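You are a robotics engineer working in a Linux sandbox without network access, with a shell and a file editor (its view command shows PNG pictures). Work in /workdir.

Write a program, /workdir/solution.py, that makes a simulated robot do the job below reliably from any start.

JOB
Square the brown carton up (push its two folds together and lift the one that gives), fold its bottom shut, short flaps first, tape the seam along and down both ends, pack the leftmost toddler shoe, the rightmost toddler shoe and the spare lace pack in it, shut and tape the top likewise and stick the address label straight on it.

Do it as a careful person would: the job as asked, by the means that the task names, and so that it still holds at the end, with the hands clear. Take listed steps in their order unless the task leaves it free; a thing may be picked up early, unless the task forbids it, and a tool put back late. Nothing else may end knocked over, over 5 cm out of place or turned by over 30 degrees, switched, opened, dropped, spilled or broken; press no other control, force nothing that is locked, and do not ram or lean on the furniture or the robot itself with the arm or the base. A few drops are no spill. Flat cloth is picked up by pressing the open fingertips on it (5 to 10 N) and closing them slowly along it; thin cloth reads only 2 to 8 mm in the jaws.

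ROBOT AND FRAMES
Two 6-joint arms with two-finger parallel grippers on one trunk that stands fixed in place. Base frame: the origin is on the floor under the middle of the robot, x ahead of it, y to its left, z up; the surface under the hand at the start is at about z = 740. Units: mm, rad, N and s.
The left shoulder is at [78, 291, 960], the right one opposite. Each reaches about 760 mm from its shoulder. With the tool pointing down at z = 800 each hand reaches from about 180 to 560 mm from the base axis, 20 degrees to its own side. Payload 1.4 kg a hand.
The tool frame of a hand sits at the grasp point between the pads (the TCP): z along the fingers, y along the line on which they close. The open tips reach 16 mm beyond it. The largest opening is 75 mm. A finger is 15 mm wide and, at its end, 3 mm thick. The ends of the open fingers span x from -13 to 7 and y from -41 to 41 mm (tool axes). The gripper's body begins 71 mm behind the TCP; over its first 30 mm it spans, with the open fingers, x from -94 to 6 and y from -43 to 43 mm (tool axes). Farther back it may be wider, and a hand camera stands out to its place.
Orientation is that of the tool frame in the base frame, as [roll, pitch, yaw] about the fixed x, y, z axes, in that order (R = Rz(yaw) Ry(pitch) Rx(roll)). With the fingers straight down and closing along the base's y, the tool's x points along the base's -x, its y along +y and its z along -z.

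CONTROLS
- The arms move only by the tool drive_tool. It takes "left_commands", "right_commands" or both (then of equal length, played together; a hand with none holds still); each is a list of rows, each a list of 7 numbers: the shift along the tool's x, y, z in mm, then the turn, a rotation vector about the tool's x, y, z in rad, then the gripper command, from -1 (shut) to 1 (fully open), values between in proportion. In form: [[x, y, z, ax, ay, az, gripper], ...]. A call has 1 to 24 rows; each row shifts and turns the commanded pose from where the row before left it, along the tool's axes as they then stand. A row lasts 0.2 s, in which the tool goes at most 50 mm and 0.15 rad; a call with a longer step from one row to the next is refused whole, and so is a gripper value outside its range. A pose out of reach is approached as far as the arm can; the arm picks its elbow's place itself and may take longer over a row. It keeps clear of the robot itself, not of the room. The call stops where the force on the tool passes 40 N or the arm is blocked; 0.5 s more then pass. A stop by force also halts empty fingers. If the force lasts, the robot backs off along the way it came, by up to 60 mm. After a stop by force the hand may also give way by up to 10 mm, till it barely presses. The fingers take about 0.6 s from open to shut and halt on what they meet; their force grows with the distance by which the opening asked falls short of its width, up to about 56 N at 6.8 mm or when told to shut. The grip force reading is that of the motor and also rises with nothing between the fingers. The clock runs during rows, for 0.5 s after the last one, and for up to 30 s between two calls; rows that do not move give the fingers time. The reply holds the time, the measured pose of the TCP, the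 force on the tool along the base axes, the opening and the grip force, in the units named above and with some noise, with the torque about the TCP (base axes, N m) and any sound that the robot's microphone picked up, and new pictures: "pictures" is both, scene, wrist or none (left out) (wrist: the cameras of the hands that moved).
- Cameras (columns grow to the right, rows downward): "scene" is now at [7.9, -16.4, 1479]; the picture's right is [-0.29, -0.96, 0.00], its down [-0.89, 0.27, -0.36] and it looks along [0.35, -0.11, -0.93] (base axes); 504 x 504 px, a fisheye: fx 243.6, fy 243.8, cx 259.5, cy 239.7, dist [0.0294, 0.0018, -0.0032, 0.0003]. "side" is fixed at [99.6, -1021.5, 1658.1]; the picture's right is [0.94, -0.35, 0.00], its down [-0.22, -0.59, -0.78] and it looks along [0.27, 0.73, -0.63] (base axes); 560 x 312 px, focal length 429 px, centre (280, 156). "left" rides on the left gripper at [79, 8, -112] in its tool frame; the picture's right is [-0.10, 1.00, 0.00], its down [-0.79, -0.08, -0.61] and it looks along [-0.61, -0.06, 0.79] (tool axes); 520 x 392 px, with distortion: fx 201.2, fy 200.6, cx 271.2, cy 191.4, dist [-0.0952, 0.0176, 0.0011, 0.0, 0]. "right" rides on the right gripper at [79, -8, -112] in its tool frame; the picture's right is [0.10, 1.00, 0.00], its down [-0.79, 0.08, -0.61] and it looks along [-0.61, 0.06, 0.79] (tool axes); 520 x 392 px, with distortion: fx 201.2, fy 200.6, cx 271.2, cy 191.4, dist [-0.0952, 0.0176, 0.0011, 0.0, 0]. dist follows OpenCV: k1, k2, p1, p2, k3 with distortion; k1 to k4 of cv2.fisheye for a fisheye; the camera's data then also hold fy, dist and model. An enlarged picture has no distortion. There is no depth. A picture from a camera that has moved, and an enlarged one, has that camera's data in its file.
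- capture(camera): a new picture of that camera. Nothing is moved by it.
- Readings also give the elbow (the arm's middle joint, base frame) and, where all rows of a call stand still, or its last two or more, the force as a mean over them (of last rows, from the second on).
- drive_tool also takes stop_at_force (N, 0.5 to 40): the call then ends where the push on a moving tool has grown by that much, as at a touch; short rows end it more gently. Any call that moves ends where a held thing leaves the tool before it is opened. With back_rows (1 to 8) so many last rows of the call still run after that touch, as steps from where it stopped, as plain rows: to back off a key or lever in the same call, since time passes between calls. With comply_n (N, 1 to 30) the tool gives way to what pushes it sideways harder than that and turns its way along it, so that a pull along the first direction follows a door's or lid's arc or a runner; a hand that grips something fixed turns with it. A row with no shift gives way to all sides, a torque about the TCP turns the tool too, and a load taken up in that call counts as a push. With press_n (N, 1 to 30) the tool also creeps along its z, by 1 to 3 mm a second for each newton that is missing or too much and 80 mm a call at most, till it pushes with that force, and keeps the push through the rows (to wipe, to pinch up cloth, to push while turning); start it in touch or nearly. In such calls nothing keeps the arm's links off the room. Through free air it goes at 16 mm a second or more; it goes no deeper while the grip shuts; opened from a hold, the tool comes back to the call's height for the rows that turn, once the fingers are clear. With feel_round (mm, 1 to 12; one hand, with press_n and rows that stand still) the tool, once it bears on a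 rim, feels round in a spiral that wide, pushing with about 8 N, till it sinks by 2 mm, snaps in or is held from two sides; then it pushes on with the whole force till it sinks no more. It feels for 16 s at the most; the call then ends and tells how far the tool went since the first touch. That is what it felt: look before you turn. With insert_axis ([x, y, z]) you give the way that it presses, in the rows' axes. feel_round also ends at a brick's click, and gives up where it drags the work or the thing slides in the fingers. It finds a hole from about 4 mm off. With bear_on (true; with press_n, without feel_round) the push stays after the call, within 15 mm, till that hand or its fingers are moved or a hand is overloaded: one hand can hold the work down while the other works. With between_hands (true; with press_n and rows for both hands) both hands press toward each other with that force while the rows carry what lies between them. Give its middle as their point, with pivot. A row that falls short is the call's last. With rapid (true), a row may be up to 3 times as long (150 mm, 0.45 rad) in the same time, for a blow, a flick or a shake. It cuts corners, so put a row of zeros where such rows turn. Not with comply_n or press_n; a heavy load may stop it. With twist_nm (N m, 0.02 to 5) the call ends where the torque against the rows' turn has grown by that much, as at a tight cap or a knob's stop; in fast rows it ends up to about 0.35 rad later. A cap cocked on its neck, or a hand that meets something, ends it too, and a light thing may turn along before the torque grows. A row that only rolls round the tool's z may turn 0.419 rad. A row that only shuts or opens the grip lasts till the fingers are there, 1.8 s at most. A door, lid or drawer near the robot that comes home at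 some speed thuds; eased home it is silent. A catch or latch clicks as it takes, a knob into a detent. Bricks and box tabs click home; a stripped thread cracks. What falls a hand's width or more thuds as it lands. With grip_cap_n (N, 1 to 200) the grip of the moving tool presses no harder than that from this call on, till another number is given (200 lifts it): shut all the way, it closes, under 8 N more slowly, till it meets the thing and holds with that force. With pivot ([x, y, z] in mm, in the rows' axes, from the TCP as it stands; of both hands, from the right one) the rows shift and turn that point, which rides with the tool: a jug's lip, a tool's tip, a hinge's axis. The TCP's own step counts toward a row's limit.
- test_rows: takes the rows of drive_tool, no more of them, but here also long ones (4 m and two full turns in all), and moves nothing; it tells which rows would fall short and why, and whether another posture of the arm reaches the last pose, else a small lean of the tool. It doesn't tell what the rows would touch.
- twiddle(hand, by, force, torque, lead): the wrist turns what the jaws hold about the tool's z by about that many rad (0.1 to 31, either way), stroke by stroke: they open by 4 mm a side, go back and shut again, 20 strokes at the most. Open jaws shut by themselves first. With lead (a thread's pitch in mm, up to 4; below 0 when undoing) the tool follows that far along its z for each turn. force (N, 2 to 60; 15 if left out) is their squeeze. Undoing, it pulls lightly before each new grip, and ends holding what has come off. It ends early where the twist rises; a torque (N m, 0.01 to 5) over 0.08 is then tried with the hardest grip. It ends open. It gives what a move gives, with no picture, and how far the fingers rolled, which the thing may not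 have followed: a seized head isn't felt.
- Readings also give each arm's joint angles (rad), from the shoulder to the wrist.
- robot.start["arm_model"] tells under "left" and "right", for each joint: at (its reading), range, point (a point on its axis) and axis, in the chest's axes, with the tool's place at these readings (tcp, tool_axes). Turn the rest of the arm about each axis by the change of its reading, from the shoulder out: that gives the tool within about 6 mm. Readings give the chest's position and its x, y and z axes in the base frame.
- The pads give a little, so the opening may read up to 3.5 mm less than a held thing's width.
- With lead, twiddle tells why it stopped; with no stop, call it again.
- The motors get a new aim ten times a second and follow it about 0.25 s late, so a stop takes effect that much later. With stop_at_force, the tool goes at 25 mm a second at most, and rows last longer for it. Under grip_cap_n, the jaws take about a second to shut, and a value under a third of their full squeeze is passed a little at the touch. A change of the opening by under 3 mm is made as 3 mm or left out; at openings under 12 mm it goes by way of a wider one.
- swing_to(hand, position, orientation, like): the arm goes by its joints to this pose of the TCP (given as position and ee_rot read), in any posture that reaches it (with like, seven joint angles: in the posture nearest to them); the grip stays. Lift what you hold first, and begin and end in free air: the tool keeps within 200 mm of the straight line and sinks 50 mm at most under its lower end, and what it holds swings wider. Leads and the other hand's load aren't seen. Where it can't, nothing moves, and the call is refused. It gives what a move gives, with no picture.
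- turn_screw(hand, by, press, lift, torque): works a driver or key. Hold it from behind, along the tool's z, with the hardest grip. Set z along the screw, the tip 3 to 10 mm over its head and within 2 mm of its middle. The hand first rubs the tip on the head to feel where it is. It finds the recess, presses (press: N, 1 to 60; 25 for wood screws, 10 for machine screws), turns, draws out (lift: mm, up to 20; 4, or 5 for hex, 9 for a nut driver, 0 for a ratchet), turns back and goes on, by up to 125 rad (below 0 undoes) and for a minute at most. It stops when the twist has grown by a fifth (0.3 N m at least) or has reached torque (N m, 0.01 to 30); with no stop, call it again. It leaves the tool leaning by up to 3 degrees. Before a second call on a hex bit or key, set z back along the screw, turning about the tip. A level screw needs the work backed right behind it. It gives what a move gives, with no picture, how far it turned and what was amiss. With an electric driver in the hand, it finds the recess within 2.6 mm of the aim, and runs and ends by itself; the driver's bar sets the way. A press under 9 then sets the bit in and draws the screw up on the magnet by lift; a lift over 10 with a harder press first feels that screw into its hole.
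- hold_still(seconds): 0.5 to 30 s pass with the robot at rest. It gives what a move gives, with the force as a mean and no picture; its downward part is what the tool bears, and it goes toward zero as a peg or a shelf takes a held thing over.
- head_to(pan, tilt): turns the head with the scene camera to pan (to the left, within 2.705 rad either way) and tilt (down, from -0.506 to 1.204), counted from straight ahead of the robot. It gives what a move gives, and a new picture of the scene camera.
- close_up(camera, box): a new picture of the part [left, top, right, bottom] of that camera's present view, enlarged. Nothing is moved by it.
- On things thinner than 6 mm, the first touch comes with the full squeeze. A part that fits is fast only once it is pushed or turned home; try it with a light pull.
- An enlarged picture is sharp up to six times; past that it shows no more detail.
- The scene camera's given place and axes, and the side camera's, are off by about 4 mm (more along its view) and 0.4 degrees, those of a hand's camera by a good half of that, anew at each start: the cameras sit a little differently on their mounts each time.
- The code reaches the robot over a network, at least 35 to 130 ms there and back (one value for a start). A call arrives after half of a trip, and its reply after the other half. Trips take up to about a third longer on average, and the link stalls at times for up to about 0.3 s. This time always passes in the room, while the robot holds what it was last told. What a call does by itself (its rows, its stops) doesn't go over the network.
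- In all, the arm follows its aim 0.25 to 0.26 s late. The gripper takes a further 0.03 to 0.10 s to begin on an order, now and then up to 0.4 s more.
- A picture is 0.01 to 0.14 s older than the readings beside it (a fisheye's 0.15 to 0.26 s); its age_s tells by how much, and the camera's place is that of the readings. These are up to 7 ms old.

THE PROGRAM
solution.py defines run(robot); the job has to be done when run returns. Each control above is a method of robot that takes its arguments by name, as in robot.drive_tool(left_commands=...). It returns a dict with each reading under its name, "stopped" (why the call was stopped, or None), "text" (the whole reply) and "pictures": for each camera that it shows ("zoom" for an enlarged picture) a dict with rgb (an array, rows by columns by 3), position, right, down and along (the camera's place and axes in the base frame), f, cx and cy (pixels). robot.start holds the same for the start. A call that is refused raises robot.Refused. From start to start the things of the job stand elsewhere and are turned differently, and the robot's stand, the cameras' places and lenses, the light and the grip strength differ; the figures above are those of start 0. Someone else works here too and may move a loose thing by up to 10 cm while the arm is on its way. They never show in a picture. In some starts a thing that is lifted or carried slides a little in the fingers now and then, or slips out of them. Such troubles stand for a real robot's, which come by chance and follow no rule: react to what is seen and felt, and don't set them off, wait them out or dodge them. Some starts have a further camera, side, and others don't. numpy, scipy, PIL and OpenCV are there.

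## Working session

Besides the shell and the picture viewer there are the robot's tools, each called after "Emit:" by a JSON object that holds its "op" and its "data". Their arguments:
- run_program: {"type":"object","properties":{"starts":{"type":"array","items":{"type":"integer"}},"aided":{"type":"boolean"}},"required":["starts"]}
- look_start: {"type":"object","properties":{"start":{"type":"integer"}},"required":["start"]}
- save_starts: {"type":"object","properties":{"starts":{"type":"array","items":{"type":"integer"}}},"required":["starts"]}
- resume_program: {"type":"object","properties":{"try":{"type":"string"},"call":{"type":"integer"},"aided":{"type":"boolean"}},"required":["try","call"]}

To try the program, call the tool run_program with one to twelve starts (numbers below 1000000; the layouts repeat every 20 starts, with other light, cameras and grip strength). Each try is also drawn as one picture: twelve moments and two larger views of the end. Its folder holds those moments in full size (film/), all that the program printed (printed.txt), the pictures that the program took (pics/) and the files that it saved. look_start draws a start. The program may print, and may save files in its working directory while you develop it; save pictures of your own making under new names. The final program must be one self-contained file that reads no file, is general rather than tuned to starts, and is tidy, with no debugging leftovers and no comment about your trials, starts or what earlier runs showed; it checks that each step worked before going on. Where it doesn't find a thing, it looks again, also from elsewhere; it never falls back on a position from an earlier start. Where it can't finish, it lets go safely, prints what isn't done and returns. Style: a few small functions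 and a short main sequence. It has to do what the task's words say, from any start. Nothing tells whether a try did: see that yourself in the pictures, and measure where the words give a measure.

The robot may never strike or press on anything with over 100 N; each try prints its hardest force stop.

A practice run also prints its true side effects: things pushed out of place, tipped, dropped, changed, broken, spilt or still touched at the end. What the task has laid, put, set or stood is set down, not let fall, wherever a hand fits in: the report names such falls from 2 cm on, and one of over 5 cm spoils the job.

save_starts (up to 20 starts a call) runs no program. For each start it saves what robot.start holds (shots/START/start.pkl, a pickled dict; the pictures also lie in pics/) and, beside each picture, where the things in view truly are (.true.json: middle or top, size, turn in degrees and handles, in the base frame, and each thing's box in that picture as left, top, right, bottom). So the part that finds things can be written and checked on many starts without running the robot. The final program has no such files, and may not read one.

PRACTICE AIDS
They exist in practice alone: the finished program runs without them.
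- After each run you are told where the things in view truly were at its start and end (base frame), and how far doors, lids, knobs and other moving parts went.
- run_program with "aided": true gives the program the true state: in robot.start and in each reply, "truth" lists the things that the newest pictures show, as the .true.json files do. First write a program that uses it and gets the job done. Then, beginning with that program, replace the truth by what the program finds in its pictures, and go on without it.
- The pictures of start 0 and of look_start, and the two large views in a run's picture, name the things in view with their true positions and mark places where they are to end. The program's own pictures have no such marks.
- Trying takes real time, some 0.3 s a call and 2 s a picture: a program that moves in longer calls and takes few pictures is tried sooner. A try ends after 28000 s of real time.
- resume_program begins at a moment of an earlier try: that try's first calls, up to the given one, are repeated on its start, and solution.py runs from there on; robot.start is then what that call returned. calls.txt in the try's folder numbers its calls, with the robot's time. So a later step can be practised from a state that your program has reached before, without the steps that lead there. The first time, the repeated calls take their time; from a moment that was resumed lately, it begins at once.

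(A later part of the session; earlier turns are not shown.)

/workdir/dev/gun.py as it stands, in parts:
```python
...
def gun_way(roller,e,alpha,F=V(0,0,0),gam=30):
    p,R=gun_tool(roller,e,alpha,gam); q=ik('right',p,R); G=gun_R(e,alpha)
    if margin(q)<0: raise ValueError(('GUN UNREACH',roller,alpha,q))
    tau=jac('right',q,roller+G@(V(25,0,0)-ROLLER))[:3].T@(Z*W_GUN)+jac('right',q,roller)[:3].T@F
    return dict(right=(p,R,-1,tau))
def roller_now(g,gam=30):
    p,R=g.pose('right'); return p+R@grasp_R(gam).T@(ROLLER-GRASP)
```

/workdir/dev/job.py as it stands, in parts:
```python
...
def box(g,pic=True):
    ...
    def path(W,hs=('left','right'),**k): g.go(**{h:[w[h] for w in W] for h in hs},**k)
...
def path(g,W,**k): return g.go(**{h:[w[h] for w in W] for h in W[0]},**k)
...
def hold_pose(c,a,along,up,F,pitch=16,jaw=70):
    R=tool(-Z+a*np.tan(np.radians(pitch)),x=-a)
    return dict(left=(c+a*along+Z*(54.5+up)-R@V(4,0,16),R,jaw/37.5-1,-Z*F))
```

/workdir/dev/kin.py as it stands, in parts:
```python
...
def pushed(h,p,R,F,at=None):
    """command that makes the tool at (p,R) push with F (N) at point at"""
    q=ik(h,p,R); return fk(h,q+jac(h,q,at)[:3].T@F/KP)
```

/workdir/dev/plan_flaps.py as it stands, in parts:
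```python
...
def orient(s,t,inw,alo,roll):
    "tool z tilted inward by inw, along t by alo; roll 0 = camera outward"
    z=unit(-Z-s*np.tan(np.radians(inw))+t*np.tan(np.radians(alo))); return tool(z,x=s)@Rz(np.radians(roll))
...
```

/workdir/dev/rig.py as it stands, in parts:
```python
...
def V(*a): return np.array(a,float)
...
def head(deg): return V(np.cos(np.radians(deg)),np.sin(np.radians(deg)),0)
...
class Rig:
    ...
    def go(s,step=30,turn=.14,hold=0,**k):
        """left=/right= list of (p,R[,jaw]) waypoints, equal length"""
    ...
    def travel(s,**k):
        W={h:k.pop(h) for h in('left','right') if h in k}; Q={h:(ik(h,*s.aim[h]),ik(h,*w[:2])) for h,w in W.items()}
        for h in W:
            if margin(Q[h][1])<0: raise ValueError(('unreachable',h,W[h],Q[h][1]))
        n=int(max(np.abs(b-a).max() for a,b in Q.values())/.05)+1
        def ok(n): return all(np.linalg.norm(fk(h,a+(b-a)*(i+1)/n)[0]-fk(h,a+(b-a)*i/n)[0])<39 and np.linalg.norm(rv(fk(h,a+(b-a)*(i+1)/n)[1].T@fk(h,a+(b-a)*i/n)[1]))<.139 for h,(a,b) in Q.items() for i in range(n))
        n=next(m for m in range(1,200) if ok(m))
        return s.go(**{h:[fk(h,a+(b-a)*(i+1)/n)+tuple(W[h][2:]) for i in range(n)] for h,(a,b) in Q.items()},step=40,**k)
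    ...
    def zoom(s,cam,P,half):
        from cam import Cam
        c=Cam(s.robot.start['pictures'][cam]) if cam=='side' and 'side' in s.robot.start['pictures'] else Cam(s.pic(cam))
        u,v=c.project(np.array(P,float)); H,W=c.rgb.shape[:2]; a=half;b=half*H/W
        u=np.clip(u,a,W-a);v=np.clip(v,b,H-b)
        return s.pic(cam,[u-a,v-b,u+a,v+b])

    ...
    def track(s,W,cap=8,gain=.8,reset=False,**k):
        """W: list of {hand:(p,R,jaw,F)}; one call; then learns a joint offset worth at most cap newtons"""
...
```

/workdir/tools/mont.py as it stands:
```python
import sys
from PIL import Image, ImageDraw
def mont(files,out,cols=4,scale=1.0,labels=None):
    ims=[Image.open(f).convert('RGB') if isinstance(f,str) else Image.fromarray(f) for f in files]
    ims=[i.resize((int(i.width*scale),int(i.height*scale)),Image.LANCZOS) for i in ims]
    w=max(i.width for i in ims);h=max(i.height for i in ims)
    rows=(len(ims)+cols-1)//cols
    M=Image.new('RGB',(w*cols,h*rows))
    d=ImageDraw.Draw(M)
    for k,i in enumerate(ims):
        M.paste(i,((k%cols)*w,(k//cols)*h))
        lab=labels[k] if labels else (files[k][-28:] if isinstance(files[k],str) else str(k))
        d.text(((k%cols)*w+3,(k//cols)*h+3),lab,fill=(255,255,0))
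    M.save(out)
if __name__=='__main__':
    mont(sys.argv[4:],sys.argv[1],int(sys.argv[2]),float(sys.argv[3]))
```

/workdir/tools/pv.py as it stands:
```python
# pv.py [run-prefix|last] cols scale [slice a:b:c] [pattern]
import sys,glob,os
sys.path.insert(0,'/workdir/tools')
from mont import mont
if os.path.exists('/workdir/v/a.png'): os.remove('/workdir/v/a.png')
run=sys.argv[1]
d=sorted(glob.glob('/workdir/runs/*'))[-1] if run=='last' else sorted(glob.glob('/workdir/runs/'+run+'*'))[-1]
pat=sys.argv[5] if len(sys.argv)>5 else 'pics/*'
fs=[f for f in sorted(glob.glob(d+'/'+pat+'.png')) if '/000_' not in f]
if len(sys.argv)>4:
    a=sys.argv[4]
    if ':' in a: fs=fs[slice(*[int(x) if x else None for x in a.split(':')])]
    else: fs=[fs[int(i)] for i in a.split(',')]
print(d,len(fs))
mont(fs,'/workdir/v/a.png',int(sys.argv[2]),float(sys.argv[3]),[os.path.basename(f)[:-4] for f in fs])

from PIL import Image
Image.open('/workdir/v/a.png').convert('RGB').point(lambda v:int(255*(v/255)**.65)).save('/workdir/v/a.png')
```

```bash
cd /workdir; cat > solution.py <<'E'
import sys; sys.path.insert(0,'/workdir/dev')
from job import *
from plan_flaps import orient
def run(robot):
    g=Rig(robot); GRASP[:]=(-58,-17.5,-10)
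    c=V(358.5,-109,876); a=head(-61); e=-a; f=np.cross(Z,a); B=np.c_[a,f,Z]; al=100; g.dq={}; T=5
    def to(x,z,al,F=V(0,0,0),pic=0,cap=3):
        r=g.track([gun_way(c+a*x+Z*z,e,al,F)],step=5,cap=cap); print(x,z,al,((roller_now(g)-c)@B).round(0),(g.r['right_ft_force']@B).round(0))
        if pic: g.zoom(*((pic,c+a*x+Z*45,45) if pic=='side' else (pic,c+a*x+Z*45,60))); box(g)
    to(160,5,al); to(148,5,al); to(145,5,al); to(135,5,al,e*5,cap=2)
    to(135,12,al,e*5+Z*T); to(135,35,al,e*5+Z*T); to(135,55,al,e*4+Z*T); to(136,70,al,Z*T,'side'); to(118,70,95,e*T); to(105,67,90,e*T-Z*8); to(80,67,90,e*T-Z*12); to(55,67,90,e*T-Z*12,'side')
    g.go(left=hold_pose(c,a,-50,40,0)['left'][:3],step=10); g.go(left=hold_pose(c,a,-140,70,0,30)['left'][:3]); box(g)
    R=orient(f,-a,44,-54,123); S=lambda x,F:pushed('left',c+a*x+f*55+Z*33-R@V(-3,0,13),R,a*F)+(-1,)
    g.travel(left=S(-170,0)); g.go(left=S(-127,1),step=6); g.zoom('scene',c+Z*45,60)
    to(0,67,80,e*T-Z*10); to(-60,67,65,e*T-Z*10,'side'); g.go(left=S(-127,3)); to(-110,67,48,e*T-Z*8,'side')
E
python tools/dry.py 35 202.5 2>&1| grep -v box | grep -v '^[-0-9]'
```

```text
(no output)
```

Emit:
{"op": "resume_program", "data": {"try": "035_start3", "call": 173, "aided": true}}

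```text
start 3: the program ran to its end; ended at 257 s after 41 calls; force stops 0; side effects: shoe carton left is still touched; parcel gun is still touched; picture: runs/036_start3/film.png
truly, at the start (base frame, mm): brown carton middle [405.0, -44.0, 742.0], turned -102.0 degrees; toddler shoe middle [570.0, 231.0, 771.0], turned -128.0 degrees; brown carton inside top [362.0, -34.0, 828.0], turned -102.0 degrees; toddler shoe middle [501.0, 129.0, 771.0], turned -113.0 degrees; spare lace pack middle [434.0, 261.0, 754.0], turned -31.0 degrees; address label middle [673.0, 30.0, 815.0], turned -102.0 degrees; brown carton front bottom flap middle [313.0, -24.0, 742.0], turned to 0.0 degrees (shut 90.0, open 0.0); brown carton left bottom flap middle [325.0, 10.0, 749.0], turned to 0.0 degrees (shut 90.0, open 0.0); brown carton back bottom flap middle [278.0, -190.0, 752.0], turned to 0.0 degrees (shut 90.0, open 0.0); brown carton right bottom flap middle [274.0, -225.0, 745.0], turned to -0.0 degrees (shut 90.0, open 0.0); brown carton left wall middle [413.0, -9.0, 749.0], turned to 2.0 degrees (shut 90.0, open 0.0); brown carton back wall middle [370.0, -210.0, 752.0], turned to 178.0 degrees (shut 90.0, open 0.0); brown carton right wall middle [362.0, -244.0, 745.0], turned to 2.0 degrees (shut 90.0, open 0.0); brown carton left top flap middle [500.0, -28.0, 749.0], turned to 0.0 degrees (shut 90.0, open 0.0); brown carton front top flap middle [497.0, -63.0, 742.0], turned to 0.0 degrees (shut 90.0, open 0.0); brown carton back top flap middle [461.0, -229.0, 752.0], turned to 0.0 degrees (shut 90.0, open 0.0)
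truly, at the end (base frame, mm): brown carton middle [282.0, -152.0, 876.0], turned -62.0 degrees; toddler shoe middle [570.0, 231.0, 771.0], turned -128.0 degrees; brown carton inside top [358.0, -111.0, 921.0], turned -62.0 degrees; toddler shoe middle [502.0, 130.0, 771.0], turned -114.0 degrees; spare lace pack middle [434.0, 261.0, 754.0], turned -31.0 degrees; address label middle [673.0, 30.0, 815.0], turned -102.0 degrees; brown carton left wall middle [302.0, -6.0, 876.0], turned to 87.8 degrees (shut 90.0, open 0.0); brown carton left bottom flap middle [321.0, -45.0, 919.0], turned to 96.0 degrees (shut 90.0, open 0.0); red tape gun middle [269.0, 73.0, 1052.0], turned -58.0 degrees; brown carton back bottom flap middle [400.0, -96.0, 927.0], turned to 90.3 degrees (shut 90.0, open 0.0); brown carton left top flap middle [303.0, -7.0, 787.0], turned to 1.1 degrees (shut 90.0, open 0.0); brown carton back wall middle [438.0, -75.0, 876.0], turned to 92.2 degrees (shut 90.0, open 0.0); brown carton front bottom flap middle [320.0, -132.0, 927.0], turned to 90.4 degrees (shut 90.0, open 0.0); brown carton right bottom flap middle [399.0, -182.0, 923.0], turned to 90.9 degrees (shut 90.0, open 0.0); brown carton front top flap middle [283.0, -152.0, 783.0], turned to 1.4 degrees (shut 90.0, open 0.0); brown carton right wall middle [418.0, -221.0, 876.0], turned to 87.8 degrees (shut 90.0, open 0.0)
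truly, parts that move: brown carton front bottom flap turns from 90 (shut) to 0 (open) degrees: 0 at the start, 0 to 90.4 on the way, 90.4 at the end; brown carton left bottom flap turns from 90 (shut) to 0 (open) degrees: 0 at the start, 0 to 96.1 on the way, 96 at the end; brown carton back bottom flap turns from 90 (shut) to 0 (open) degrees: 0 at the start, 0 to 90.3 on the way, 90.3 at the end; brown carton right bottom flap turns from 90 (shut) to 0 (open) degrees: -0 at the start, -0 to 91.4 on the way, 90.9 at the end; brown carton left wall turns from 90 (shut) to 0 (open) degrees: 2 at the start, 2 to 87.8 on the way, 87.8 at the end; brown carton back wall turns from 90 (shut) to 0 (open) degrees: 178 at the start, 92.2 to 178 on the way, 92.2 at the end; brown carton right wall turns from 90 (shut) to 0 (open) degrees: 2 at the start, 2 to 87.8 on the way, 87.8 at the end; brown carton left top flap turns from 90 (shut) to 0 (open) degrees: 0 at the start, 0 to 1.1 on the way, 1.1 at the end
160 5 100 [165.   3.   8.] [ 4.  3. -1.]
148 5 100 [150.   2.   7.] [ 4.  3. -0.]
145 5 100 [146.   2.   7.] [ 4.  1. -1.]
   ! ['heard: rip']
135 5 100 [139.   1.   7.] [ 9.  2. -1.]
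   ! ['heard: rip']
135 12 100 [139.  11.  24.] [ 4. -1. -7.]
   ! ['heard: rip']
135 35 100 [139.  11.  49.] [ 2. -3. -8.]
135 55 100 [87. -8. 71.] [-3. -3. -7.]
136 70 100 [139.  10.  80.] [-3. -2. -8.]
    box [ 357. -110.  876.] a [ 0.48 -0.88  0.  ] w [0.88 0.48 0.  ] bbf=86 btf=-1 bw=92 fbf=90 ftf=3 lbf=96 ltf=1 lw=88 rbf=91 rw=88
118 70 95 [ 65. -20.  69.] [7. 4. 3.]
105 67 90 [ 56. -20.  62.] [4. 1. 7.]
   ! ['heard: snap, rip']
80 67 90 [ 36. -12.  61.] [ 3. -2.  4.]
   ! ['heard: rip']
55 67 90 [ 20. -10.  62.] [3. 0. 6.]
    box [ 354.5 -111.   876. ] a [ 0.48 -0.88  0.  ] w [0.88 0.48 0.  ] bbf=90 bw=92 fbf=90 ftf=5 lbf=96 ltf=1 lw=88 rbf=91 rw=88
    box [ 356.5 -110.   876. ] a [ 0.48 -0.88  0.  ] w [0.88 0.48 0.  ] bbf=90 bw=92 fbf=90 ftf=3 lbf=96 ltf=1 lw=88 rbf=91 rw=88
   ! ['heard: rip, rip, rip']
0 67 80 [-42.   2.  64.] [ 3. -4. -5.]
   ! ['heard: rip, rip, rip']
-60 67 65 [-135.   10.   44.] [ 4. -3. -9.]
    box [ 357.5 -110.5  876. ] a [ 0.49 -0.87  0.  ] w [0.87 0.49 0.  ] bbf=90 bw=92 fbf=90 ftf=1 lbf=96 ltf=1 lw=88 rbf=91 rw=88
   ! ['right hand out of reach, approached as far as the arm can: row 18 (row 18: the arm would meet the other arm; short by 5.0 mm and 0.017 rad)', 'heard: snap']
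-110 67 48 [-191.   12.   31.] [ 6. -2. -8.]
    box [ 360.  -113.5  876. ] a [ 0.47 -0.88  0.  ] w [0.88 0.47 0.  ] bbf=90 bw=92 fbf=90 ftf=1 lbf=96 ltf=1 lw=88 rbf=91 rw=88
```

```bash
cd /workdir && ls dev tools runs | head -100 && cat solution.py
```

```text
dev:
__pycache__
cam.py
col.py
d0.py
gun.py
job.py
kin.py
plan_flaps.py
rig.py

runs:
002_start0
003_start0
004_start3
005_start3
006_start3
007_start3
008_start3
009_start3
010_start3
011_start3
012_start3
013_start3
014_start3
015_start3
016_start3
017_start3
018_start3
019_start3
020_start3
021_start3
022_start3
023_start3
024_start3
025_start3
026_start3
027_start3
028_start3
029_start3
030_start3
031_start3
032_start3
033_start3
034_start3
035_start3
036_start3

tools:
dry.py
layouts.py
mont.py
pv.py
import sys; sys.path.insert(0,'/workdir/dev')
from job import *
from plan_flaps import orient
def run(robot):
    g=Rig(robot); GRASP[:]=(-58,-17.5,-10)
    c=V(358.5,-109,876); a=head(-61); e=-a; f=np.cross(Z,a); B=np.c_[a,f,Z]; al=100; g.dq={}; T=5
    def to(x,z,al,F=V(0,0,0),pic=0,cap=3):
        r=g.track([gun_way(c+a*x+Z*z,e,al,F)],step=5,cap=cap); print(x,z,al,((roller_now(g)-c)@B).round(0),(g.r['right_ft_force']@B).round(0))
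        if pic: g.zoom(*((pic,c+a*x+Z*45,45) if pic=='side' else (pic,c+a*x+Z*45,60))); box(g)
    to(160,5,al); to(148,5,al); to(145,5,al); to(135,5,al,e*5,cap=2)
    to(135,12,al,e*5+Z*T); to(135,35,al,e*5+Z*T); to(135,55,al,e*4+Z*T); to(136,70,al,Z*T,'side'); to(118,70,95,e*T); to(105,67,90,e*T-Z*8); to(80,67,90,e*T-Z*12); to(55,67,90,e*T-Z*12,'side')
    g.go(left=hold_pose(c,a,-50,40,0)['left'][:3],step=10); g.go(left=hold_pose(c,a,-140,70,0,30)['left'][:3]); box(g)
    R=orient(f,-a,44,-54,123); S=lambda x,F:pushed('left',c+a*x+f*55+Z*33-R@V(-3,0,13),R,a*F)+(-1,)
    g.travel(left=S(-170,0)); g.go(left=S(-127,1),step=6); g.zoom('scene',c+Z*45,60)
    to(0,67,80,e*T-Z*10); to(-60,67,65,e*T-Z*10,'side'); g.go(left=S(-127,3)); to(-110,67,48,e*T-Z*8,'side')
```

```bash
cd /workdir && python tools/pv.py last 3 0.8 0:8 'pics/*zoom' && cat runs/036_start3/printed.txt | tail -60
```

```text
/workdir/runs/036_start3 5
160 5 100 [165.   3.   8.] [ 4.  3. -1.]
148 5 100 [150.   2.   7.] [ 4.  3. -0.]
145 5 100 [146.   2.   7.] [ 4.  1. -1.]
   ! ['heard: rip']
135 5 100 [139.   1.   7.] [ 9.  2. -1.]
   ! ['heard: rip']
135 12 100 [139.  11.  24.] [ 4. -1. -7.]
   ! ['heard: rip']
135 35 100 [139.  11.  49.] [ 2. -3. -8.]
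135 55 100 [87. -8. 71.] [-3. -3. -7.]
136 70 100 [139.  10.  80.] [-3. -2. -8.]
    box [ 357. -110.  876.] a [ 0.48 -0.88  0.  ] w [0.88 0.48 0.  ] bbf=86 btf=-1 bw=92 fbf=90 ftf=3 lbf=96 ltf=1 lw=88 rbf=91 rw=88
118 70 95 [ 65. -20.  69.] [7. 4. 3.]
105 67 90 [ 56. -20.  62.] [4. 1. 7.]
   ! ['heard: snap, rip']
80 67 90 [ 36. -12.  61.] [ 3. -2.  4.]
   ! ['heard: rip']
55 67 90 [ 20. -10.  62.] [3. 0. 6.]
    box [ 354.5 -111.   876. ] a [ 0.48 -0.88  0.  ] w [0.88 0.48 0.  ] bbf=90 bw=92 fbf=90 ftf=5 lbf=96 ltf=1 lw=88 rbf=91 rw=88
    box [ 356.5 -110.   876. ] a [ 0.48 -0.88  0.  ] w [0.88 0.48 0.  ] bbf=90 bw=92 fbf=90 ftf=3 lbf=96 ltf=1 lw=88 rbf=91 rw=88
   ! ['heard: rip, rip, rip']
0 67 80 [-42.   2.  64.] [ 3. -4. -5.]
   ! ['heard: rip, rip, rip']
-60 67 65 [-135.   10.   44.] [ 4. -3. -9.]
    box [ 357.5 -110.5  876. ] a [ 0.49 -0.87  0.  ] w [0.87 0.49 0.  ] bbf=90 bw=92 fbf=90 ftf=1 lbf=96 ltf=1 lw=88 rbf=91 rw=88
   ! ['right hand out of reach, approached as far as the arm can: row 18 (row 18: the arm would meet the other arm; short by 5.0 mm and 0.017 rad)', 'heard: snap']
-110 67 48 [-191.   12.   31.] [ 6. -2. -8.]
    box [ 360.  -113.5  876. ] a [ 0.47 -0.88  0.  ] w [0.88 0.47 0.  ] bbf=90 bw=92 fbf=90 ftf=1 lbf=96 ltf=1 lw=88 rbf=91 rw=88
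```

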